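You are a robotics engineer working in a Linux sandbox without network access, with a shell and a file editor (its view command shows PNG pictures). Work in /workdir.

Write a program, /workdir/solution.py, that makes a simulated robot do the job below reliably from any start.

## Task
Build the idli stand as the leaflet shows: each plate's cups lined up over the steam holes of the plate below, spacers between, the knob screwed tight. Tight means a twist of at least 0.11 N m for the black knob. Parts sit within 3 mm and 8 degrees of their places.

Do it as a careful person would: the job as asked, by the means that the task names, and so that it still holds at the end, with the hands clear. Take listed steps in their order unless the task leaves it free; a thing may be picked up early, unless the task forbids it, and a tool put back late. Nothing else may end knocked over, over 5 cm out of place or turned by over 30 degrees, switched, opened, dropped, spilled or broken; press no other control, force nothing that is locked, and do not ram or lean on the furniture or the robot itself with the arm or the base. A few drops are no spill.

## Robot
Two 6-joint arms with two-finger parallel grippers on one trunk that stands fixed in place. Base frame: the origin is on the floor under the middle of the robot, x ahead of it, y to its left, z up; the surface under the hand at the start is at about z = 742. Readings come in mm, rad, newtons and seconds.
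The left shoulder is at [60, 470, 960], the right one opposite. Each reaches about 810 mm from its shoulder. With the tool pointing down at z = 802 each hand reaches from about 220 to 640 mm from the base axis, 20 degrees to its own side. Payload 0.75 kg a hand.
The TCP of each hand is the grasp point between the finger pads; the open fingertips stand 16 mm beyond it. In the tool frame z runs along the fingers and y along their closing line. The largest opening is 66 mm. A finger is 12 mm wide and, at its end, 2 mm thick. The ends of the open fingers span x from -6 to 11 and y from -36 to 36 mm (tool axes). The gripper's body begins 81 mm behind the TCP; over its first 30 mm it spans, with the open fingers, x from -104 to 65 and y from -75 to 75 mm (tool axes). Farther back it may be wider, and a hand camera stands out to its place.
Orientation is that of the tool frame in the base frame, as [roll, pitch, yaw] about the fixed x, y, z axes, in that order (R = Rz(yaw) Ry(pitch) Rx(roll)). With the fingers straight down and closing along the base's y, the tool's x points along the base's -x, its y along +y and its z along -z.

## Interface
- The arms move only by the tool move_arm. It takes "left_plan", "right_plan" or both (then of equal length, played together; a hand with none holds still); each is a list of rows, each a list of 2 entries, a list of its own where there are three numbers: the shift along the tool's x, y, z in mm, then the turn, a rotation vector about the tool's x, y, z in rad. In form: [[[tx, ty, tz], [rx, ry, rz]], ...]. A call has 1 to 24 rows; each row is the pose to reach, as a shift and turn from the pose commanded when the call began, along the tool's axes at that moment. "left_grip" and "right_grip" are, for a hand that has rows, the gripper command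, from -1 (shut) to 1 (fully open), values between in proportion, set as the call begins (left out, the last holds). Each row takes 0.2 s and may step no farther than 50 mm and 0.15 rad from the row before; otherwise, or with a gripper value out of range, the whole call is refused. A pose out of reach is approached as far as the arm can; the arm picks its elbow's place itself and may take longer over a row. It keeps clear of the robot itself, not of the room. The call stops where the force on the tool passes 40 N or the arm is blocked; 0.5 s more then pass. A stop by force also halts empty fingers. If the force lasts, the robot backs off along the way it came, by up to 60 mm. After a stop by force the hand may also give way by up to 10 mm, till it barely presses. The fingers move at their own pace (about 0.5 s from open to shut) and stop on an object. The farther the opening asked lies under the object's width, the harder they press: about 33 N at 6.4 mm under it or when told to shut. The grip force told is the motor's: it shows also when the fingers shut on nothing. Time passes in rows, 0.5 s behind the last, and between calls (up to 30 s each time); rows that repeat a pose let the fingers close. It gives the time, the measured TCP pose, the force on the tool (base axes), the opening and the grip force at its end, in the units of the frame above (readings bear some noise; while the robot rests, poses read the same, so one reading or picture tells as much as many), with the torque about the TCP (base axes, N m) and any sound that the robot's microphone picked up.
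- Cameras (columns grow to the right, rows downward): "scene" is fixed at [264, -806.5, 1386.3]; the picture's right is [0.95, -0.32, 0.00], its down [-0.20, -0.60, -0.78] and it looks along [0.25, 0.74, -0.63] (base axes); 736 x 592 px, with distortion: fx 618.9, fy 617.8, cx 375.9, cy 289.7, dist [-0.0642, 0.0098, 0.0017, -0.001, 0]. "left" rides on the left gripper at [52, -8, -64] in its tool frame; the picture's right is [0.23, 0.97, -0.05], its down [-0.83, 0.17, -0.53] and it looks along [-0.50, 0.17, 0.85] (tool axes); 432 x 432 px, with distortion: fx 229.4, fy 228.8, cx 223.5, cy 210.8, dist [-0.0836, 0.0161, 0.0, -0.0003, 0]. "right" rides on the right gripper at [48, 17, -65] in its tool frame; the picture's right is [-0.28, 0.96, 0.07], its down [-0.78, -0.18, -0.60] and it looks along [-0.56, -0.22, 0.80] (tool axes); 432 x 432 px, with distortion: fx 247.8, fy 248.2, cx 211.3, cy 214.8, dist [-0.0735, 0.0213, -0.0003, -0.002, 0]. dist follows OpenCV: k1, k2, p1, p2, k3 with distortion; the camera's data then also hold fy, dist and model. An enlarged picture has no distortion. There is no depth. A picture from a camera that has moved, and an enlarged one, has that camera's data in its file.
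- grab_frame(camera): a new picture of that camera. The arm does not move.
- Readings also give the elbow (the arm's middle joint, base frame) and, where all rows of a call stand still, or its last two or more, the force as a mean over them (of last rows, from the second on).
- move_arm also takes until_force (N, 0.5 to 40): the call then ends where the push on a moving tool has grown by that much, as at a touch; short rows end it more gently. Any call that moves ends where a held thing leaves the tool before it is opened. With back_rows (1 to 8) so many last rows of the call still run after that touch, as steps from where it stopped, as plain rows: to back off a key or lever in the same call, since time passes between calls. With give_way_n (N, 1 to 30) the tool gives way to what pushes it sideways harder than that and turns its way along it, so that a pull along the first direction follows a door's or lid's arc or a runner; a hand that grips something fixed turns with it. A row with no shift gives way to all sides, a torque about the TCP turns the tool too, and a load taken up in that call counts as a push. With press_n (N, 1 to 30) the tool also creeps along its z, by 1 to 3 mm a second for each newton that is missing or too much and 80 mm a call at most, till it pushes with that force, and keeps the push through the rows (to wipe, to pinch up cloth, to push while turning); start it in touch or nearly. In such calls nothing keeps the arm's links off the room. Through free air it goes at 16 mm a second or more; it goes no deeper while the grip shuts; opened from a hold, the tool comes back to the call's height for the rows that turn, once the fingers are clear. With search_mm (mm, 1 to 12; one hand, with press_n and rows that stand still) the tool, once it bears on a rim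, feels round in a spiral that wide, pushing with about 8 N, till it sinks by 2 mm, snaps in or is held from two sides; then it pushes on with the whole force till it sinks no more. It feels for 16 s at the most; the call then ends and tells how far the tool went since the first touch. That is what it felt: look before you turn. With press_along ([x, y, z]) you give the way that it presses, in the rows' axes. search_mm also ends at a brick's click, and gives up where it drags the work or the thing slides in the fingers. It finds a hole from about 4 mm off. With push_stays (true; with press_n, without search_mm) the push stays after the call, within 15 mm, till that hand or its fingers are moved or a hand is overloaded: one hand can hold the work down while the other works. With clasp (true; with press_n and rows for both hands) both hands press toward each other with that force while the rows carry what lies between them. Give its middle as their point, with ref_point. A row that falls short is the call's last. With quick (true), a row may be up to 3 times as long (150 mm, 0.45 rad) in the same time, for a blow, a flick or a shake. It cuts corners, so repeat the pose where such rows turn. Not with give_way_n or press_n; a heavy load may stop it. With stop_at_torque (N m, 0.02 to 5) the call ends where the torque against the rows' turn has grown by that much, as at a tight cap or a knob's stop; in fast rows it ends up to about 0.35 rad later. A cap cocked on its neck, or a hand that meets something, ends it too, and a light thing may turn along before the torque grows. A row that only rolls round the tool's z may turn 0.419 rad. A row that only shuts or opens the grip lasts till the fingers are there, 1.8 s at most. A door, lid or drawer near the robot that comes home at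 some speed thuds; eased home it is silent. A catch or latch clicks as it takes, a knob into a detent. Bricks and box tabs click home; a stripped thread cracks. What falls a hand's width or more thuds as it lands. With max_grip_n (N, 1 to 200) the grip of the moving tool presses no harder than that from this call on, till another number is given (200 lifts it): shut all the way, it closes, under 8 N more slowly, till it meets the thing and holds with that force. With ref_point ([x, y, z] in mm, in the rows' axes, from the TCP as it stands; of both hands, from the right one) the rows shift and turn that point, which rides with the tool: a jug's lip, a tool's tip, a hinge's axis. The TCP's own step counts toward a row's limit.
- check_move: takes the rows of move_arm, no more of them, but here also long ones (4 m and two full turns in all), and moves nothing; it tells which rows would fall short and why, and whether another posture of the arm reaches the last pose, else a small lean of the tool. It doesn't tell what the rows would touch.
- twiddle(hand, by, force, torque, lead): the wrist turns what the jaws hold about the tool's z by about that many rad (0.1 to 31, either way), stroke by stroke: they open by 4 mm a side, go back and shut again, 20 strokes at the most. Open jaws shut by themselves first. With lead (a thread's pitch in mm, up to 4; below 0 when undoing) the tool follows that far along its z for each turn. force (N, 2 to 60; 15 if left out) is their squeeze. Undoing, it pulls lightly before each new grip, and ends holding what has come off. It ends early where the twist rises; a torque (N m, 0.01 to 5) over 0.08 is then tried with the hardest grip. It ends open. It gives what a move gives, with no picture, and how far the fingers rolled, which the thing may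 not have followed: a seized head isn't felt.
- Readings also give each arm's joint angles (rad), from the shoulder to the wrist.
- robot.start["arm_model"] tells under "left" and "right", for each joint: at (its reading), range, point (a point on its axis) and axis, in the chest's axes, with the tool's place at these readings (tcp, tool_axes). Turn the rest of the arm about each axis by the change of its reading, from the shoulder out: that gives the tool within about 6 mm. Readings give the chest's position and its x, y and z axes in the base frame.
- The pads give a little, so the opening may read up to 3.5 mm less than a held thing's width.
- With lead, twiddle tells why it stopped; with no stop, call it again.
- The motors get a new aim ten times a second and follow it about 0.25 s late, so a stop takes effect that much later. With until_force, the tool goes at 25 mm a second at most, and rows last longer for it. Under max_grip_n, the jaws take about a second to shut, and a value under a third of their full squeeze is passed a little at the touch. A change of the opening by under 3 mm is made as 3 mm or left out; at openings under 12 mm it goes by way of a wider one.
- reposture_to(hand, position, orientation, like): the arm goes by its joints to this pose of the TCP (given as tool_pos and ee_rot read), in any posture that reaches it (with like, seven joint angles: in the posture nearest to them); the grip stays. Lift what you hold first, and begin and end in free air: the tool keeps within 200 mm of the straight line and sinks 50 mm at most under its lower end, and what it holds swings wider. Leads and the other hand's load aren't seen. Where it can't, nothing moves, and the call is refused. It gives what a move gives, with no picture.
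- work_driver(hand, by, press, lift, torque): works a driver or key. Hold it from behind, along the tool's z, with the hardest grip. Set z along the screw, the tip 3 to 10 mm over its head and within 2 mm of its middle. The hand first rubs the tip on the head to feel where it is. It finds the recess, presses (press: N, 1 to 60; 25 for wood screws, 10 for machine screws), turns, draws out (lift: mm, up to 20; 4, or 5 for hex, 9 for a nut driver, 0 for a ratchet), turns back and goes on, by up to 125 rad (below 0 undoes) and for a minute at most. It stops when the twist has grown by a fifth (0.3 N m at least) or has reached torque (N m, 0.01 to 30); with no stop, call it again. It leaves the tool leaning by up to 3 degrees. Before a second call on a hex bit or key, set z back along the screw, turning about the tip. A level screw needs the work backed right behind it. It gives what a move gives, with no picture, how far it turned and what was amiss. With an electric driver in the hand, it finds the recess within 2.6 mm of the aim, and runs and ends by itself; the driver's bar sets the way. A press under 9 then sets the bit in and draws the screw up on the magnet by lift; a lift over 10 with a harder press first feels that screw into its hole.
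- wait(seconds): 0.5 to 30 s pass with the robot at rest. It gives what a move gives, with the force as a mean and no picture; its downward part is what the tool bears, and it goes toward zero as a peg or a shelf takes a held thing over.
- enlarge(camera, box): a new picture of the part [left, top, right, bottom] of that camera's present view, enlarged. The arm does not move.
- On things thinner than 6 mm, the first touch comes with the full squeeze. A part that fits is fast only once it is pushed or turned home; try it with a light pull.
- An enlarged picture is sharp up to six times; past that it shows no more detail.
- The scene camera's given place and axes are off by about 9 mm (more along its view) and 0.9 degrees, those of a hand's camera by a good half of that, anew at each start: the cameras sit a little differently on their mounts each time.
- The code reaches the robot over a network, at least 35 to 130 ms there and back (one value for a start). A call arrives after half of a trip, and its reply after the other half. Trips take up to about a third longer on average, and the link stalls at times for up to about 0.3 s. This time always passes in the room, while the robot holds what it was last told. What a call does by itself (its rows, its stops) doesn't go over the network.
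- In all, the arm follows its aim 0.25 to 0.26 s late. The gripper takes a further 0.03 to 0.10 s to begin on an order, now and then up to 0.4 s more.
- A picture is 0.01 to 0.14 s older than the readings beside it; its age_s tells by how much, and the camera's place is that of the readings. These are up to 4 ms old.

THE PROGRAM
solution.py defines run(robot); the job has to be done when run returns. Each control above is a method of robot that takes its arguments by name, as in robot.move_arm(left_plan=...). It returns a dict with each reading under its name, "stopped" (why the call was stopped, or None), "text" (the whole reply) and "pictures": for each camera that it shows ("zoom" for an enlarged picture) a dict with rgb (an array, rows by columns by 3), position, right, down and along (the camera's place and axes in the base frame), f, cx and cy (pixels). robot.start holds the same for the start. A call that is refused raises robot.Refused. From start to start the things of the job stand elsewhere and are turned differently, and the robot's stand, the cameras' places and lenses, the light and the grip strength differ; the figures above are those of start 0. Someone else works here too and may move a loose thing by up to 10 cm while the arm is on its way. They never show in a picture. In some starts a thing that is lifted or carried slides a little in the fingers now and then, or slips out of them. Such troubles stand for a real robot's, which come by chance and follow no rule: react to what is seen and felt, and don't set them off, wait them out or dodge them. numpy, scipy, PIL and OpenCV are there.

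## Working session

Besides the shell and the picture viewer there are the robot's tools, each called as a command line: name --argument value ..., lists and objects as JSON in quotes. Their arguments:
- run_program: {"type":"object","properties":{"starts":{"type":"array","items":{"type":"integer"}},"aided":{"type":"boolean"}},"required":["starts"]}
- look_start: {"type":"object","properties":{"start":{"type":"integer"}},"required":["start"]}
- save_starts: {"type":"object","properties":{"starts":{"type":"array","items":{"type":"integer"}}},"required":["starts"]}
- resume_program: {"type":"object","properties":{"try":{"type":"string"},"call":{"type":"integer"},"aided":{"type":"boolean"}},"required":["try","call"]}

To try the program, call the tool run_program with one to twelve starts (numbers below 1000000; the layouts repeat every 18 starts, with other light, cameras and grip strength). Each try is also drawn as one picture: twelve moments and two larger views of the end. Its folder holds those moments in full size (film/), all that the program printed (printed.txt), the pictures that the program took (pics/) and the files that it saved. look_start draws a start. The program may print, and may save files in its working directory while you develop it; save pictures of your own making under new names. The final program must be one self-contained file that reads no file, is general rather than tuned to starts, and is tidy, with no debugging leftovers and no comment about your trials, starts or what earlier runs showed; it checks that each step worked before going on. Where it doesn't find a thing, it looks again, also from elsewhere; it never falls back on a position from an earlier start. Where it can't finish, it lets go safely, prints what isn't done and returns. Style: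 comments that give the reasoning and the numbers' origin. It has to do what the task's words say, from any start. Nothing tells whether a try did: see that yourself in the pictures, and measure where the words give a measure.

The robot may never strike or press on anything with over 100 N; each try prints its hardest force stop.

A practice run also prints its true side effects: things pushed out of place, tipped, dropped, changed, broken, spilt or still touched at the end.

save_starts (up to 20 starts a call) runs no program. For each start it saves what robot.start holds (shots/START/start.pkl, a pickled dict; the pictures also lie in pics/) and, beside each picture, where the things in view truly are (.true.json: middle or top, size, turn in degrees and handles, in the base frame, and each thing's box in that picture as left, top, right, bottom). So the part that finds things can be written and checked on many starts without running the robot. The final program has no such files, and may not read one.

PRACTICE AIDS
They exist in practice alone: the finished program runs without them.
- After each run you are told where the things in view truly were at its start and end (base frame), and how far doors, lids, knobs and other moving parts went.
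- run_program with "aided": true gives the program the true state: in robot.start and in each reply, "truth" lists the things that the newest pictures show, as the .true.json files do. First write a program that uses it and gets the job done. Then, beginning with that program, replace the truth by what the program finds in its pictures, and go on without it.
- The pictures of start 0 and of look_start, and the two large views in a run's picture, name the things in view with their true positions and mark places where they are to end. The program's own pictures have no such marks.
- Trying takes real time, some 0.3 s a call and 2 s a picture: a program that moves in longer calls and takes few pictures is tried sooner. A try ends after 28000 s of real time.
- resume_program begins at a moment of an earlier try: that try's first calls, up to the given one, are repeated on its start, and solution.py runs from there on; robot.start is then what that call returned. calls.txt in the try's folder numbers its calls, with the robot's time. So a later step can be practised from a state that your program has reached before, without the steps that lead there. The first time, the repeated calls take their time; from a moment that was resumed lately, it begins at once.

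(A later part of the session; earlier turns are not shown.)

```bash
cd /workdir && cat src/60_plan.py src/70_hand.py
```

```text
# ---------------------------------------------------------------- planning

# Height of the fingertips over a part's origin: plates go by the hub, the stand
# by its rod, and the knob deep enough for its whole head to lie on the pads.
GRIP_HEIGHT = {"plate": 1.5, "spacer": 5.0, "knob": 9.5, "foot": 88.0}
# Opening on the way down: 5 mm or more to spare on each side.
APPROACH_OPENING = {"plate": 34.0, "spacer": 28.0, "knob": 44.0, "foot": 34.0}
# Costs count 1 for something that had better be avoided.
IMPOSSIBLE = 5.0
ANY_YAW = np.radians(np.arange(0, 360, 15))
# Let go at this lean, a part rocks back upright: it would topple from 0.84 and 0.56 rad.
SAFE_LEAN = {"spacer": 0.35, "knob": 0.2}


class Planner:
    """Chooses arms, grips and places. With the fingers straight down an arm
    reaches 560 mm from its shoulder, and each 0.1 rad of tilt adds 22 mm."""

    def __init__(self, table):
        self.table = table
        self.failed_grips = []

    def hardship(self, arm, tool, shape, obstacles, lift):
        """Cost of a tool pose, and of the way `lift` mm up from it."""
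        slack = min(arm.slack(tool), arm.slack(shifted(tool, lift * UP)))
        points = apply(tool, shape)
        heights = points[:, 2] - self.table.height
        if slack < 0 or heights.min() < -2:
            return np.inf
        gaps = np.maximum(length(points[:, None, :2] - obstacles[:, :2]) - obstacles[:, 2],
                          points[:, None, 2] - obstacles[:, 3])
        gap = min(gaps.min(initial=99), heights[shape[:, 2] < -40].min())
        # The leaflet stands behind the parts and leans back by 0.45 mm per mm.
        ground = points[:, :2] - np.outer(0.4 * heights, [1, 0])
        unknown = (ground[:, 0] > 590) & (self.table.room_at(ground) < 10) | (np.abs(points[:, 1]) > FREE_WIDTH)
        turn = wrap(bearing(tool[:, 1]) - np.pi / 2 - arm.outward(tool[:3, 3]))
        failures = sum(length(failed[:3, 3] - tool[:3, 3]) < 30 and length(rotvec(inverse(failed) @ tool)) < 0.3
                       for failed in self.failed_grips)
        return (4 * max(0.2 - slack, 0) + (max(10 - gap, 0) / 5)**2 + 0.5 * unknown.sum() + failures
                + 0.1 * turn**2 + 0.5 * (np.pi - lean(tool))**2)

    def allowed(self, arm, tool):
        """Near the robot's platform the controller may hold the hand back."""
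        if min(tool[0, 3], apply(tool, -120 * UP)[0] + 30) > 310:
            return True
        self.table.park(self.table.other(arm))
        return arm.reaches(shifted(tool, [-6, 0, -5]))

    def grips(self, arm, part, tilts=np.arange(-0.3, 0.75, 0.1), point=TIP):
        """Tool poses that take a part across its axis, with `point` of the tool on it."""
        axis, height = part.frame[:3, 2], GRIP_HEIGHT[part.kind]
        yaws = arm.outward(part.place) + np.radians(np.arange(-120, 121, 10))
        if part.kind == "knob":
            yaws = bearing(part.frame[:, 0]) + np.arange(8) * LOBE
        if part.kind == "foot" and self.table.top_plate is not None:
            height = np.clip(self.table.top_plate[2, 3] - self.table.height + 30, height,
                             (ROD_TOP - 14) * self.table.scale)
        if part.fallen:
            tilts = np.arange(-0.7, 0.75, 0.1)
        if part.fallen and part.kind in SMALL:
            if length(axis[:2]) > 0.25:
                yaws = bearing(axis) + np.array([0, np.pi])
            # The tips go 0.4 of the radius past the middle, clear of what the part lies on.
            return [tool_at(part.middle, yaw, tilt, point - 0.4 * RADIUS[part.kind] * UP)
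                    for tilt in tilts for yaw in yaws]
        slant = pose(slanted(axis) @ rot_z(-bearing(axis)), part.place)
        # A tilted fingertip dips one corner, 4.7 mm from its middle.
        return [slant @ tool_at((height + 4.7 * abs(np.sin(tilt))) * UP, yaw, tilt, point)
                for tilt in tilts for yaw in yaws]

    def grip_on_rod(self, part, **choices):
        """The best (arm, tool pose) for a part that is on the rod."""
        obstacles = self.table.obstacles([self.table.stand])
        ways = [(self.hardship(arm, tool, arm.shape(44), obstacles, 30), arm, tool)
                for arm in self.table.arms for tool in self.grips(arm, part, **choices)]
        cost, arm, tool = min(ways, key=lambda way: way[0])
        if cost > IMPOSSIBLE:
            raise Trouble(f"no arm gets at the {part.kind} on the rod")
        return arm, tool

    def holds(self, part):
        """The ways to take a part, as (cost, arm, tool pose), the best first."""
        obstacles = self.table.obstacles([part])
        # The fingertips have to come close to whatever the part lies on.
        under = (length(obstacles[:, :2] - part.middle[:2]) < obstacles[:, 2] - 5) \
            & (obstacles[:, 3] < part.middle[2] + 15)
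        obstacles[under, 3] = np.minimum(obstacles[under, 3], part.middle[2] - 16)
        ways = []
        for arm in self.table.arms:
            shape = arm.shape(APPROACH_OPENING[part.kind])
            # The hand comes straight down, so the fingers had better be level.
            ways += [(self.hardship(arm, tool, shape, obstacles, 90) + 4 * tool[2, 1]**2, arm, tool)
                     for tool in self.grips(arm, part)]
        return sorted((way for way in ways if way[0] < IMPOSSIBLE), key=lambda way: way[0])

    def transfer(self, part, holds, targets, onto_stand=False):
        """The best of `holds` for taking a part to one of the poses `targets`, as
        (arm, tool pose at the part, the part's new pose), or None. On the table a
        part's turn about its own axis is free, and the fingers stay level."""
        table, best, least = self.table, None, IMPOSSIBLE
        obstacles = table.obstacles([part, table.stand] if onto_stand else [part])
        for cost, arm, tool in holds:
            if cost > least:
                break
            frame, across, axis = part.frame, tool[:3, 1], part.frame[:3, 2]
            if not onto_stand:
                ahead = unit(np.cross(across, axis))
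                frame = pose(np.column_stack([ahead, np.cross(axis, ahead), axis]), part.place)
            goals = [target @ inverse(frame) @ tool for target in targets]
            shape = arm.shape(APPROACH_OPENING[part.kind])
            total, goal = min(((cost + self.hardship(arm, goal, shape, obstacles, 35), goal) for goal in goals),
                              key=lambda way: way[0])
            if total < least and self.allowed(arm, tool) and self.allowed(arm, goal):
                best, least = (arm, tool, goal @ inverse(tool) @ part.frame), total
        return best

    def to_table(self, part, holds, spots):
        """Like `transfer`, to the first of `spots` that can be reached. The hand
        tilts by only 0.75 rad each way, so a toppled part is let go at a lean. One
        that cannot be stood up from where it lies is laid down in a better place,
        if possible crosswise to the arm, for the wrist tilts farthest sideways."""
        stages = [([0.0], np.pi)]
        if part.kind in SMALL and lean(part.frame) > 0.9:
            standing, lying = np.clip(lean(part.frame) - [0.9, 2.4], 0, SAFE_LEAN[part.kind]) + [0, np.pi / 2]
            ends = (0, np.pi) if part.kind == "spacer" else (0,)
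            stages = [([end + sign * standing for end in ends for sign in (-1, 1)], np.pi),
                      ([-lying, lying], 0.4), ([-lying, lying], np.pi)]
        for (leans, leeway), spot in itertools.product(stages, spots):
            targets, crosswise = [], self.table.nearest_arm(spot).outward(spot) + np.pi / 2
            for tilt in leans:
                place = np.r_[spot, self.table.height - self.table.scale * (HULL[part.kind] @ rot_y(tilt)[2]).min()]
                targets += [pose(rot_z(yaw) @ rot_y(tilt), place) for yaw in ANY_YAW]
            targets = [each for each in targets if abs(wrap(bearing(each[:, 2]) - crosswise, np.pi)) <= leeway]
            plan = self.transfer(part, holds, targets)
            if plan is not None:
                return plan
        return None

    def grip_on_rim(self, part):
        """The arm for an overturned plate and three tool poses, or None: one with
        level fingers, and that one rolled each way, so that the wide open hand has a
        fingertip under the rim. The rim is 6 mm off the table; at a tilt of 1.05 rad
        the gripper's body clears the table by 12."""
        table, ways = self.table, []
        under = np.array([8 - PLATE_RADIUS * table.scale, 0, 1.5 - HUB_HEIGHT * table.scale])
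        grip, obstacles = tool_at(under, 0, 1.05, [FULL_OPENING / 2, 0, TIP[2]]), table.obstacles([part])
        for arm, yaw in itertools.product(table.arms, ANY_YAW):
            level = pose(slanted(-part.frame[:3, 2]) @ rot_z(yaw), part.place) @ grip
            rolled = [nudged(level, [0, 0, 0, 0, 0, roll]) for roll in (-np.pi / 2, np.pi / 2)]
            costs = [self.hardship(arm, tool, arm.shape(FULL_OPENING), obstacles, 140) for tool in rolled]
            ways.append((max(costs) + IMPOSSIBLE * (arm.slack(shifted(level, 200 * UP)) < 0), arm, level, *rolled))
        cost, *way = min(ways, key=lambda way: way[0])
        return way if cost < IMPOSSIBLE else None

    def tilt_needed(self, spots, spare=0.0):
        """For each arm, about the tilt with which it reaches `spots`."""
        return np.array([np.maximum(length(spots[..., :2] - arm.chain.shoulder[:2]) + spare - 560, 0) / 220
                         for arm in self.table.arms])

    @staticmethod
    def in_the_way(part, sites):
        """Too near the finished stack for the hand to get at the part."""
        least = {"plate": 158.0, "spacer": 112.0, "knob": 150.0}[part.kind]
        return length(sites[..., :2] - part.place[:2]) < least

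    def site(self, shun=None):
        """Where to build, 150 mm or more from the place `shun`. Screwing takes an
        upright hand, which mostly cannot reach the foot where it stands; parts in
        the way or out of reach cost a move more."""
        table = self.table
        sites = CELLS[::5, ::5].reshape(-1, 2)
        central = (sites[:, 0] > 280) & (sites[:, 0] < 500) & (np.abs(sites[:, 1]) < 350)
        sites = np.vstack([table.stand.place[:2], sites[central & (table.room_at(sites) > 70)]])
        at_site = self.tilt_needed(sites, np.r_[10, np.full(len(sites) - 1, 25)])
        costs = np.where(at_site.min(axis=0) > 0, np.inf, 0.0)
        costs[1:] += (1.0 if table.top_plate is None else 4.0) + length(sites[1:] - sites[0]) / 1000
        for part in table.parts:
            tilt = np.maximum(at_site, self.tilt_needed(part.place)[:, None]).min(axis=0)
            direct = (tilt <= 0.6) & ~self.in_the_way(part, sites)
            costs += np.where(direct, tilt**2, 1.0)
        if shun is not None:
            costs += np.maximum(150 - length(sites - shun[:2]), 0)
        return sites[costs.argmin()]

    def free_spots(self, part, site):
        """Places for a part from which an upright hand can take it to `site`,
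        the best first and some way apart."""
        table = self.table
        spots = CELLS[::5, ::5].reshape(-1, 2)
        # A fallen plate or a propped foot may hide something, so it is taken right off its place.
        obstacles = table.obstacles([] if part.fallen and part.kind not in SMALL else [part])
        gaps = (length(spots[:, None] - obstacles[:, :2]) - obstacles[:, 2]).min(axis=1) - RADIUS[part.kind]
        # Standing a part up may take fingers that point back towards the shoulder.
        tilts = self.tilt_needed(spots, 180 if lean(part.frame) > 0.9 else 15)
        onward = np.maximum(tilts, self.tilt_needed(site, 25)[:, None]).min(axis=0)
        hither = np.maximum(tilts, self.tilt_needed(part.place)[:, None]).min(axis=0)
        nearest = np.min([length(spots - arm.chain.shoulder[:2]) for arm in table.arms], axis=0)
        costs = onward + hither**2 + np.maximum(45 - gaps, 0) / 100 \
            + length(spots - part.place[:2]) / 1000 + np.maximum(290 - spots[:, 0], 0) / 200
        costs[(gaps < 18) | (length(spots - site) < 175 + table.stand_doubt) | (nearest < 230) | (spots[:, 0] < 250)
              | (np.abs(spots[:, 1]) > 460) | (table.room_at(spots) < RADIUS[part.kind] + 15)] = np.inf
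        chosen = []
        while len(chosen) < 5 and np.isfinite(costs.min()):
            chosen.append(spots[costs.argmin()])
            costs[length(spots - chosen[-1]) < 50] = np.inf
        return chosen


# ---------------------------------------------------------------- handling

def track(arm, kind, frame, scale, held):
    """A part's pose from close by, or None. One on the table may have been
    pushed by some mm; one that is `held` may have slid between the pads."""
    view = arm.look(apply(frame, 8 * UP), RADIUS[kind] + 14)
    outline = outline_of(kind, frame, view, scale)
    pixels = view.pixels(apply(frame, outline[:, 0]))
    # Between the fingers steel shows well against them; the black knob's far side does not.
    far_side = outline[:, 0, :2] @ apply(inverse(frame), view.eye)[:2] < 0
    lost = arm.hides(view, pixels) & (far_side if kind == "knob" else length(outline[:, 0, :2]) > 20)
    outline = outline[view.shows(pixels) & ~lost]
    if len(outline) < 40:
        return None
    if held:
        spread, axes = [3, 3, 2, 0.05, 0.1, 0.1], arm.tool[:3, :3]
        found, agreement = view.fit(outline, frame, spread, 3, axes)
        if agreement < 0.7:
            fits = [view.fit(outline, guess, spread, 1.5, axes)
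                    for guess in likely_slides(view, outline[::2], frame, axes, kind == "plate")]
            found, agreement = max(fits + [(found, agreement)], key=lambda fit: fit[1])
    else:
        spread = [9, 9, 2, 0.02, 0.02, 0.1] if kind == "plate" else [9, 9, 0, 0, 0, 0.1]
        found, agreement = view.fit(outline, frame, spread, 6)
    return found if agreement > 0.45 else None


def likely_slides(view, outline, frame, tool_axes, may_spin):
    """The most promising poses among all those that keep a part between the pads."""
    angles, steps = np.arange(-0.3, 0.31, 0.05), np.arange(-7.5, 7.6, 1.25)
    shifts = np.array(list(itertools.product(steps, [0], steps))) @ tool_axes.T
    coarse, guesses = view.blurred(0.7 * view.per_mm(frame[:3, 3])), []
    for pitch, yaw in itertools.product(angles, angles if may_spin else [0.0]):
        turned = pose(rot(pitch * tool_axes[:, 1]) @ frame[:3, :3] @ rot_z(yaw), frame[:3, 3])
        promise = coarse.agreement(apply(turned, outline) + shifts[:, None, None])
        guesses.append((shifted(turned, shifts[promise.argmax()]), promise.max()))
    return likeliest(guesses, 4)


class Load:
    """A part in a hand. `held` is its pose in the tool's frame."""

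    def __init__(self, table, arm, part):
        self.table, self.arm, self.part = table, arm, part
        self.held = inverse(arm.tool) @ part.frame

    @property
    def frame(self):
        return self.arm.tool @ self.held

    @property
    def mouth(self):
        """The lower end of the part's bore, in its own frame."""
        return -(self.part.kind == "plate") * HUB_BELOW * self.table.scale * UP

    def tool_for(self, frame):
        return frame @ inverse(self.held)

    def measure(self):
        """Looks how the part sits, for it may slide at any time; False if it is not made out."""
        frame = track(self.arm, self.part.kind, self.frame, self.table.scale, held=True)
        if frame is not None:
            self.held = inverse(self.arm.tool) @ frame
        return frame is not None

    def check(self):
        kind = self.part.kind
        if self.arm.opening < 3:
            raise Trouble(f"the {kind} is not in the hand")
        # Of a toppled part the fingers may hide too much.
        if kind != "foot" and not self.measure() and not (kind in SMALL and self.part.fallen):
            raise Trouble(f"the {kind} does not sit in the hand as it should")

    def carry(self, target):
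        """To 20 to 45 mm above `target`. The load stays as low as what lies on
        its way allows, so that it has not far to fall should it slip."""
        arm, obstacles = self.arm, self.table.obstacles([self.part])
        tools = [arm.tool] + arm.path(arm.tool, self.tool_for(target), 12.0)
        shape = np.vstack([arm.shape(arm.opening), apply(self.held, HULL[self.part.kind])])
        levels = []
        for tool in tools:
            points = apply(tool, shape)
            near = length(points[:, None, :2] - obstacles[:, :2]) < obstacles[:, 2] + 25
            floors = np.where(near, obstacles[:, 3], 0).max(axis=1, initial=self.table.height)
            levels.append(tool[2, 3] + (floors - points[:, 2]).max())
        # One climb and one descent, with 25 mm for the sag and 17 to spare.
        levels = np.minimum(np.maximum.accumulate(levels), np.maximum.accumulate(levels[::-1])[::-1])
        levels = ndimage.maximum_filter1d(levels, 5) + 42
        arm.go(*[shifted(tool, (level - tool[2, 3]) * UP) for tool, level in zip(tools, levels)], pace=18)

    def set_down(self, target):
        """Lowers the part until the table bears it, and lets go."""
        arm, part, goal = self.arm, self.part, self.tool_for(target)
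        arm.settle(shifted(goal, 14 * UP), across=2, upright=4)
        arm.lower(shifted(goal, -UP), step=3)
        part.frame = pose(rot_z(bearing(self.frame[:, 0])), self.table.resting(part.kind, self.frame[:3, 3]))
        arm.balance()
        arm.grip(APPROACH_OPENING[part.kind])
        arm.rise(70)

    def thread(self, target, unmoved):
        """Carries the part to `target`, where its bore meets the rod's tip, and
        7 mm on down. `unmoved` tells whether the stand is still there."""
        arm = self.arm
        self.carry(target)
        for _ in range(3):
            self.check()
            goal, point = self.tool_for(target), apply(self.held, self.mouth)
            arm.settle(shifted(goal, 14 * UP), point)
            if not unmoved():
                self.table.stand_doubt = 100.0
                raise Trouble("the stand has moved")
            if arm.lower(shifted(goal, -7 * UP), point):
                return
            arm.rise(25)
        raise Trouble(f"the {self.part.kind} does not go onto the rod")

    def slide_down(self, target, way, turn_matters):
        """Takes a threaded part to its seat, `way` mm below `target`. It is let go
        1.5 mm short, since fingertips that bear on a plate turn it as they open. The
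        rod, which stands between the fingers, must stay short of the palm, 97 mm up."""
        arm = self.arm
        goal, point = self.tool_for(target), apply(self.held, self.mouth)
        depth = min(way - 1.5, 91 / -goal[2, 2])
        arm.lower(shifted(goal, (10 - depth) * UP), point, step=6)
        if turn_matters and self.measure():
            goal, point = self.tool_for(target), apply(self.held, self.mouth)
            arm.settle(shifted(goal, (8 - depth) * UP), point, across=1.5, upright=5, angle=0.04)
        arm.lower(shifted(goal, -depth * UP), point, step=3)
        arm.grip(44)
        arm.rise(depth + 30, pace=15)
```

```bash
cd /workdir && cat src/50_table.py; cat mk.sh; cat dev/drop.py; cat dev/ed.py
```

```text
# ------------------------------------------------------------------- table

# The map of the table: cells of 2 mm over all that the arms can reach.
CELL, CORNER = 2.0, np.array([150.0, -700.0])
CELLS = CORNER + CELL * np.stack(np.mgrid[:300, :700], axis=-1)

# Clear of the robot's platform in front and of the leaflet behind.
WORKSPACE = (CELLS[..., 0] > 200) & (CELLS[..., 0] < 690) & (np.abs(CELLS[..., 1]) < 620)

# Where a hand looks the table over, as (x, y, yaw) for the left one. The views
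# overlap, since the fingers hide half of each picture.
SCAN_POSES = ((270, 430, 0.0), (450, 430, 0.0), (470, 230, -0.3), (430, 50, -0.4),
              (270, 60, -0.1), (260, 250, 0.0))
SCAN_HEIGHT = 280.0
# Clears the rod by 35 mm even when the arm sags by 25.
TRAVEL_HEIGHT = 215.0
# A fallen part is clearly seen from this agreement on. Highlights in a cup
# agree with a spacer's outline by up to 0.5, with the knob's by 0.3.
CLEAR = {"spacer": 0.56, "knob": 0.37}


class Part:
    """A part counts as `fallen` unless it stands upright on the bare table."""

    def __init__(self, kind, frame, fallen=False):
        self.kind, self.frame, self.fallen = kind, frame, fallen

    @property
    def place(self):
        return self.frame[:3, 3]

    @property
    def middle(self):
        return apply(self.frame, MIDDLE[self.kind] * UP)

    @property
    def propped(self):
        return self.kind == "foot" and lean(self.frame) > LEVEL


class Table:
    """What lies where, and which of the table top is known to be there."""

    def __init__(self, arms):
        self.arms, self.chance = arms, np.random.default_rng(0)
        self.survey, self.calibrated = Survey(arms), False
        self.parts, self.stand, self.top_plate, self.room = [], None, None, None
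        # How far the next scan goes past its poses, and the places of hints that were followed.
        self.overshoot, self.tried = 0.0, []
        # How far the stand may have been moved unseen, and where a search begins.
        self.stand_doubt, self.lost_at = 0.0, CELLS[WORKSPACE].mean(axis=0)
        # Cells seen green ever, seen green in this scan, and seen covered in this scan.
        self.top, self.bare, self.covered = np.zeros((3,) + WORKSPACE.shape, bool)

    @property
    def height(self):
        return self.survey.table

    @property
    def scale(self):
        return self.survey.scale

    def resting(self, kind, spot):
        """The origin of an upright part that stands at `spot`."""
        return np.r_[spot[:2], self.height + (kind == "plate") * CUP_DEPTH * self.scale]

    def travel(self, arm, goal, opening=None):
        """Takes an empty hand up, across and down."""
        start = arm.tool
        above = [shifted(tool, max(self.height + TRAVEL_HEIGHT - tool[2, 3], 0) * UP)
                 for tool in (start, goal)]
        arm.go(*above[int(above[0][2, 3] < start[2, 3] + 30):], goal, pace=35, opening=opening)

    def park(self, arm):
        """Out of the other arm's way, with the table's middle in view."""
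        goal = pose(pointing_down(-1.4 * arm.side, 0.55), [340, 400 * arm.side, self.height + SCAN_HEIGHT])
        if length(arm.tool[:3, 3] - goal[:3, 3]) > 40:
            self.travel(arm, goal, FULL_OPENING)

    def other(self, arm):
        return self.arms[arm is self.arms[0]]

    def nearest_arm(self, spot):
        return self.arms[int(spot[1] < 0)]

    def hover(self, arm, target, turn):
        """Brings `target` into view, if possible from `turn` rad off the arm's direction."""
        self.park(self.other(arm))
        tools = [arm.viewpoint(target, self.height + TRAVEL_HEIGHT, turn + change, tilt)
                 for change in (0, -turn / 2, -turn, 0.6, -0.6) for tilt in np.r_[0:0.72:0.05, -0.1:-0.72:-0.1]]
        self.travel(arm, min(tools, key=arm.cramped), FULL_OPENING)

    def tour(self, overshoot=0.0):
        """Takes each arm in turn through the scan poses, or a share of the way past each."""
        poses = np.array(SCAN_POSES)
        for arm in self.arms:
            self.park(self.other(arm))
            for x, y, yaw in poses + overshoot * (np.roll(poses, -1, axis=0) - poses):
                self.travel(arm, pose(pointing_down(yaw * arm.side),
                                      [x, y * arm.side, self.height + SCAN_HEIGHT]), FULL_OPENING)
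                yield arm
        self.park(self.arms[-1])

    def blobs(self, arm):
        """(middle, radius, seen whole) of round things in view. Steel and black
        plastic are at least 0.2 redder (in log red / green) than the green table."""
        view = arm.look()
        points = np.dstack([CELLS, np.full(CELLS.shape[:2], self.height + 10)])
        pixels = view.pixels(points)
        steep = unit(view.eye - points)[..., 2] > 0.5
        valid = view.shows(pixels) & steep & ~arm.hides(view, pixels)
        if not valid.any():
            return []
        red = view.sample(view.redness, pixels)
        red -= np.percentile(red[valid], 25)
        self.bare |= valid & (red < 0.06)
        self.covered |= valid & (red > 0.1)
        self.top |= self.bare
        # What is cut off by the picture's border or a finger has no true middle.
        depth = CELL * ndimage.distance_transform_edt(ndimage.binary_fill_holes(valid & (red > 0.1)))
        whole = CELL * ndimage.distance_transform_edt(np.pad(valid, 1))[1:-1, 1:-1]
        found = []
        while depth.max() > 4:
            index = np.unravel_index(depth.argmax(), depth.shape)
            radius = depth[index]
            if WORKSPACE[index]:
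                found.append((CELLS[index], radius, whole[index] > radius + (4 if radius < 40 else -1)))
            depth[length(CELLS - CELLS[index]) < 1.15 * radius + 6] = 0
        return found

    def sight_plate(self, arm, spot):
        near = self.resting("plate", spot)
        view = arm.look(near, PLATE_RADIUS + 12)
        plate = find_plate(view, near, self.scale, 40)
        if plate is not None:
            # Plates cannot overlap, so one within a radius is the same one.
            gaps = [length(known[:2] - plate[:2, 3]) for known in self.survey.plates]
            self.survey.add_plate(arm, view, plate, int(np.argmin(gaps + [PLATE_RADIUS])))

    def varied_viewpoint(self, arm, spot):
        """A free pose of random yaw, tilt and distance that shows `spot`."""
        for _ in range(2000):
            height, turn, tilt = self.chance.uniform([200, -1.5, -0.5], [300, 1.5, 0.55])
            tool = arm.viewpoint(self.resting("plate", spot), self.height + height, turn, tilt)
            if 270 < tool[0, 3] < 540 and -130 < tool[1, 3] * arm.side < 420 and arm.slack(tool) > 0.15:
                return tool
        return None

    def calibrate(self):
        for arm in self.arms:
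            arm.reposture(pose(pointing_down(0), [340, 440 * arm.side, self.height + SCAN_HEIGHT]))
        for arm in self.tour():
            if sum(tip[0] is arm for tip in self.survey.tips) < 4:
                self.survey.add_fingertips(arm)
            for spot, radius, whole in self.blobs(arm):
                if whole and 56 < radius < 90:
                    self.sight_plate(arm, spot)
        self.survey.solve()
        for arm in self.arms:
            # The third and fourth plates are the other arm's: they tie the two together.
            order = np.argsort([length(plate[:2] - arm.chain.shoulder[:2]) for plate in self.survey.plates])
            for number, count in zip(order, (4, 4, 3, 2)):
                for _ in range(count):
                    spot = self.survey.plates[number][:2]
                    tool = self.varied_viewpoint(arm, spot)
                    if tool is not None:
                        arm.go(tool, pace=35)
                        self.sight_plate(arm, spot)
            self.park(arm)
        self.survey.solve()
        self.calibrated = self.survey.sound()
        if not self.calibrated:
            raise Trouble("too few plates were seen to calibrate the arms")

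    def examine(self, arm, kind, spot, within):
        near = self.resting(kind, spot)
        middle, radius = (near + 60 * UP, 85) if kind == "foot" else (near + 8 * UP, RADIUS[kind] + 8)
        return find_standing(arm.look(middle, radius + within), kind, near, self.scale, within)

    def note(self, kind, frame):
        """Adds a part that has been seen. A small part's height and lean are
        measured to 3 mm and 0.2 rad at the worst."""
        if all(length(frame[:3, 3] - known.place) > 8 for known in self.parts):
            rest = pose(rot_z(bearing(frame[:, 0])), self.resting(kind, frame[:3, 3]))
            fallen = frame[2, 3] > rest[2, 3] + 3.5 or lean(frame) > (0.25 if kind in SMALL else LEVEL) \
                or any(length(known.place - rest[:3, 3]) < 0.85 * RADIUS[known.kind] for known in self.parts)
            self.parts.append(Part(kind, frame if fallen else rest, fallen))

    def note_plate(self, arm, spot, within):
        # A plate may lie on the table or 110 mm up the rod: search from half way.
        behind = self.resting("plate", spot)
        sight = behind - arm.camera[:3, 3]
        near = behind + 45 * sight / sight[2]
        view = arm.look(near, PLATE_RADIUS + within - 10)
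        frame = find_plate(view, near, self.scale, within, 1.2,
                           [part.frame for part in self.parts if part.kind == "plate"])
        if frame is not None and not self.on_rod(frame):
            frame = side_up(view, frame, self.scale)
        if frame is not None:
            self.note("plate", frame)

    def note_parts(self, arm):
        """Tells the things in view apart by their size, and looks closer at each new one."""
        eye = arm.camera[:3, 3]
        for spot, radius, whole in self.blobs(arm):
            sight = unit(self.resting("plate", spot) - eye)
            if any(length(np.cross(sight, part.middle - eye)) < RADIUS[part.kind] + 4 for part in self.parts):
                continue
            for kind in ("foot", "knob", "spacer"):
                if whole and 0.6 < radius / RADIUS[kind] < (1.1 if kind == "foot" else 1.4):
                    frame = self.examine(arm, kind, spot, 8 + RADIUS[kind] / 4)
                    if frame is not None:
                        self.note(kind, frame)
                        break
            else:
                if radius > 40:
                    self.note_plate(arm, spot, 45)

    def tier(self, plate):
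        """Which plate on the rod one at this height is, counted from 1."""
        return ((plate[2, 3] - self.height) / self.scale - COLLAR_TOP - HUB_BELOW) / TIER + 1

    def on_rod(self, plate):
        """A plate on the rod is level, but tips by 0.15 rad when another leans on it."""
        unmoved = self.stand is not None and length(plate[:2, 3] - self.stand.place[:2]) < 10
        tier = self.tier(plate)
        return tier > 0.8 and abs(wrap(tier, 1)) < 0.15 and lean(plate) < (0.2 if unmoved else 0.08)

    def stand_seen(self):
        """What shows of the stand, its highest plate or its foot, and how many plates it holds."""
        shown = [(part, 0) for part in self.parts if part.kind == "foot"] \
            + [(part, round(self.tier(part.frame))) for part in self.parts
               if part.kind == "plate" and self.on_rod(part.frame)]
        return max(shown, key=lambda each: each[1], default=(None, 0))

    def loose_parts(self):
        stand, _ = self.stand_seen()
        return [part for part in self.parts if stand is None or length((part.place - stand.place)[:2]) > 8]

    def missing(self, count):
        """The kinds still to be looked for. A fallen part may hide others, so
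        with one in sight it is dealt with first."""
        (stand, plates), loose = self.stand_seen(), self.loose_parts()
        if any(part.fallen for part in loose) or stand is not None and stand.propped:
            return set()
        wanted = Counter(ORDER[max(count, 2 * plates - 1):]) - Counter(part.kind for part in loose)
        return set(wanted) | ({"plate"} if stand is None else set())

    def unexplained(self, visited, covered):
        """The middle of a patch that never showed bare table and holds no known
        part; with `covered`, of one that is seen not to be bare, amid table."""
        reach = np.min([length(CELLS - arm.chain.shoulder[:2]) for arm in self.arms], axis=0)
        patches = WORKSPACE & (reach < 740) & ~self.bare
        for spot, radius in visited + [(part.place[:2], RADIUS[part.kind] + 4) for part in self.parts]:
            patches &= length(CELLS - spot) > radius
        if covered:
            patches &= self.covered & (self.top | ndimage.binary_fill_holes(self.bare | ~self.covered))
        depth = CELL * ndimage.distance_transform_edt(patches)
        promise = np.where(depth > 4, depth - length(CELLS - self.lost_at) / 5, -np.inf)
        return CELLS[np.unravel_index(promise.argmax(), depth.shape)] if depth.max() > 4 else None

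    def hiding_places(self, count):
        """Groups of places where a missing thing may be, the likeliest first."""
        visited = []
        for covered in (True, False):
            for _ in range(8):
                spot = self.unexplained(visited, covered)
                if spot is None:
                    break
                visited.append((spot, 30 if covered else 60))
                yield [self.resting("plate", spot)]
            if covered and self.missing(count) & set(SMALL):
                # On steel a small part makes no patch. Six windows cover a plate.
                for part in sorted(self.parts, key=lambda part: length(part.place[:2] - self.lost_at)):
                    if part.kind not in SMALL:
                        height = 15 if part.kind == "foot" else 7
                        yield apply(part.frame, ring(0.6 * RADIUS[part.kind], height, 6)[:, 0])

    def search(self, places, count):
        """Looks at a group of places from three sides, other ones each time. Notes
        what shows clearly, and returns mere hints as (clearness, kind, pose)."""
        middle, known, views = np.mean(places, axis=0), len(self.parts), []
        arm, kinds = self.nearest_arm(middle), self.missing(count)
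        for turn in np.array([0.0, 0.8, -0.8]) + self.chance.uniform(-0.25, 0.25):
            self.hover(arm, middle, turn)
            self.note_parts(arm)
            if "plate" in kinds:
                self.note_plate(arm, middle, 75)
            if len(self.parts) > known:
                return []
            views.append([arm.look(place, 50) for place in places])
        window, hints = np.mgrid[-34:35, -34:35, -10:15:2].reshape(3, -1).T, []
        for (place, sides), kind in itertools.product(zip(places, zip(*views)), kinds & set(SMALL)):
            candidates = place + window[length(window[:, :2]) <= 34]
            # A plate's hub looks much like a spacer.
            for part in self.parts:
                candidates = candidates[length((candidates - part.place)[:, :2]) > 14]
            frame, agreement = find_fallen(sides, kind, candidates, self.scale)
            if agreement > 0.8 * CLEAR[kind]:
                hints.append((agreement / CLEAR[kind], kind, frame))
        hints.sort(key=lambda hint: hint[0])
        # A single place lies on the table, which has no highlights.
        if hints and (hints[-1][0] > 1 or len(places) == 1):
            self.note(*hints.pop()[1:])
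        return hints

    def seek(self, count):
        """Searches for what is missing. If that only turns up hints, the fingers
        get to try the best one that is new."""
        hints = []
        for places in self.hiding_places(count):
            if not self.missing(count):
                break
            hints += self.search(places, count)
        for _, kind, frame in sorted(hints, key=lambda hint: -hint[0]):
            if kind in self.missing(count) and all(length(frame[:3, 3] - place) > 20 for place in self.tried):
                self.tried.append(frame[:3, 3])
                self.note(kind, frame)
                break

    def scan(self, count):
        """Finds the stand and the loose parts, `count` parts being on the rod."""
        self.parts = []
        self.bare[:] = self.covered[:] = False
        for arm in self.tour(self.overshoot):
            self.note_parts(arm)
        # What this scan misses or mistakes, the next may see from other places.
        self.overshoot = self.chance.uniform(0, 0.4)
        self.seek(count)
        (stand, plates), self.parts = self.stand_seen(), self.loose_parts()
        if stand is not None:
            level = pose(np.eye(3), self.resting("foot", stand.place))
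            self.stand = stand if stand.propped else Part("foot", level)
            self.top_plate = stand.frame if plates else None
        elif self.stand is None or not any(part.fallen and length(part.place - self.stand.place) < 180
                                           for part in self.parts):
            # Only a part that has fallen on the stand accounts for its not showing.
            raise Trouble("the stand is not to be seen")
        self.stand_doubt = 0.0
        self.room = CELL * ndimage.distance_transform_edt(
            np.pad(ndimage.binary_fill_holes(self.top), 1))[1:-1, 1:-1]

    def room_at(self, spots):
        """How far from `spots` the table top goes on in every direction."""
        index = np.rint((np.asarray(spots)[..., :2] - CORNER) / CELL).astype(int)
        return self.room[tuple(np.moveaxis(np.clip(index, 0, np.array(self.room.shape) - 1), -1, 0))]

    def obstacles(self, but=()):
        """Upright cylinders round all that stands here: rows of x, y, radius, top."""
        rows = []
        for part in self.parts:
            if part not in but:
                hull = apply(part.frame, HULL[part.kind])
                rows.append([*part.middle[:2], length((hull - part.middle)[:, :2]).max(), hull[:, 2].max()])
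        if self.stand not in but:
            sizes = [(FOOT_RADIUS, self.height + 12), (10, self.height + ROD_TOP * self.scale)]
            if self.top_plate is not None:
                sizes.append((PLATE_RADIUS, self.top_plate[2, 3] + 5))
            rows += [[*self.stand.place[:2], radius + self.stand_doubt, top] for radius, top in sizes]
        return np.reshape(rows, (-1, 4))
#!/bin/bash
# mk.sh [dev files...]: builds solution.py
cd /workdir; cat src/[1-9]*.py "$@" > solution.py; python -m py_compile solution.py && wc -l solution.py

_carry=Load.carry; DROP=dict(rng=None,seen=set())
def _dcarry(L,target):
    import sys
    a=L.arm; J=JOB[0]
    if DROP['rng'] is None: DROP['rng']=np.random.default_rng([SEED,int(1000*a.lens['f'])])
    R=DROP['rng']; key=(J.count,L.part.kind)
    if key in DROP['seen'] or R.random()>{'knob':.9,'foot':.6 if J.count==0 else 0}.get(L.part.kind,.5):
        DROP['seen'].add(key); return _carry(L,target)
    DROP['seen'].add(key); u=R.uniform(.15,1)
    def send(c,*x,**k):
        del a.send
        n=max(1,min(int(u*len(c)),len(c)-2)); a.send(c[:n]); say('===== DROP',L.part.kind,J.count,'at',L.frame[:3,3].round(),'from rod %.0f'%length((L.frame[:3,3]-J.table.stand.place)[:2]))
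        a.send(c[n:n+2],a.opening+8); a.grip(0)
        J.table.other(a).look(np.r_[a.tool[:2,3],J.table.height+40],170,tag='side')
        raise Trouble('dropped %d'%len(VIEWS))
    a.send=send
    _carry(L,target)
Load.carry=_dcarry
def _noscrew(J): J.twist=.2; J.knob=shifted(J.knob,-J.knob_gap()*UP)
Job.screw=_noscrew
ATTEMPTS,REPEATS=20,4
SEED=4
def sub(f,*pairs):
    s=open('/workdir/src/'+f).read()
    for a,b in zip(pairs[::2],pairs[1::2]):
        assert a in s,(f,a); s=s.replace(a,b)
    open('/workdir/src/'+f,'w').write(s)
def cut(f,a,b,new):
    s=open('/workdir/src/'+f).read(); i=s.index(a); j=s.index(b,i) if b else len(s); open('/workdir/src/'+f,'w').write(s[:i]+new+s[j:])
```

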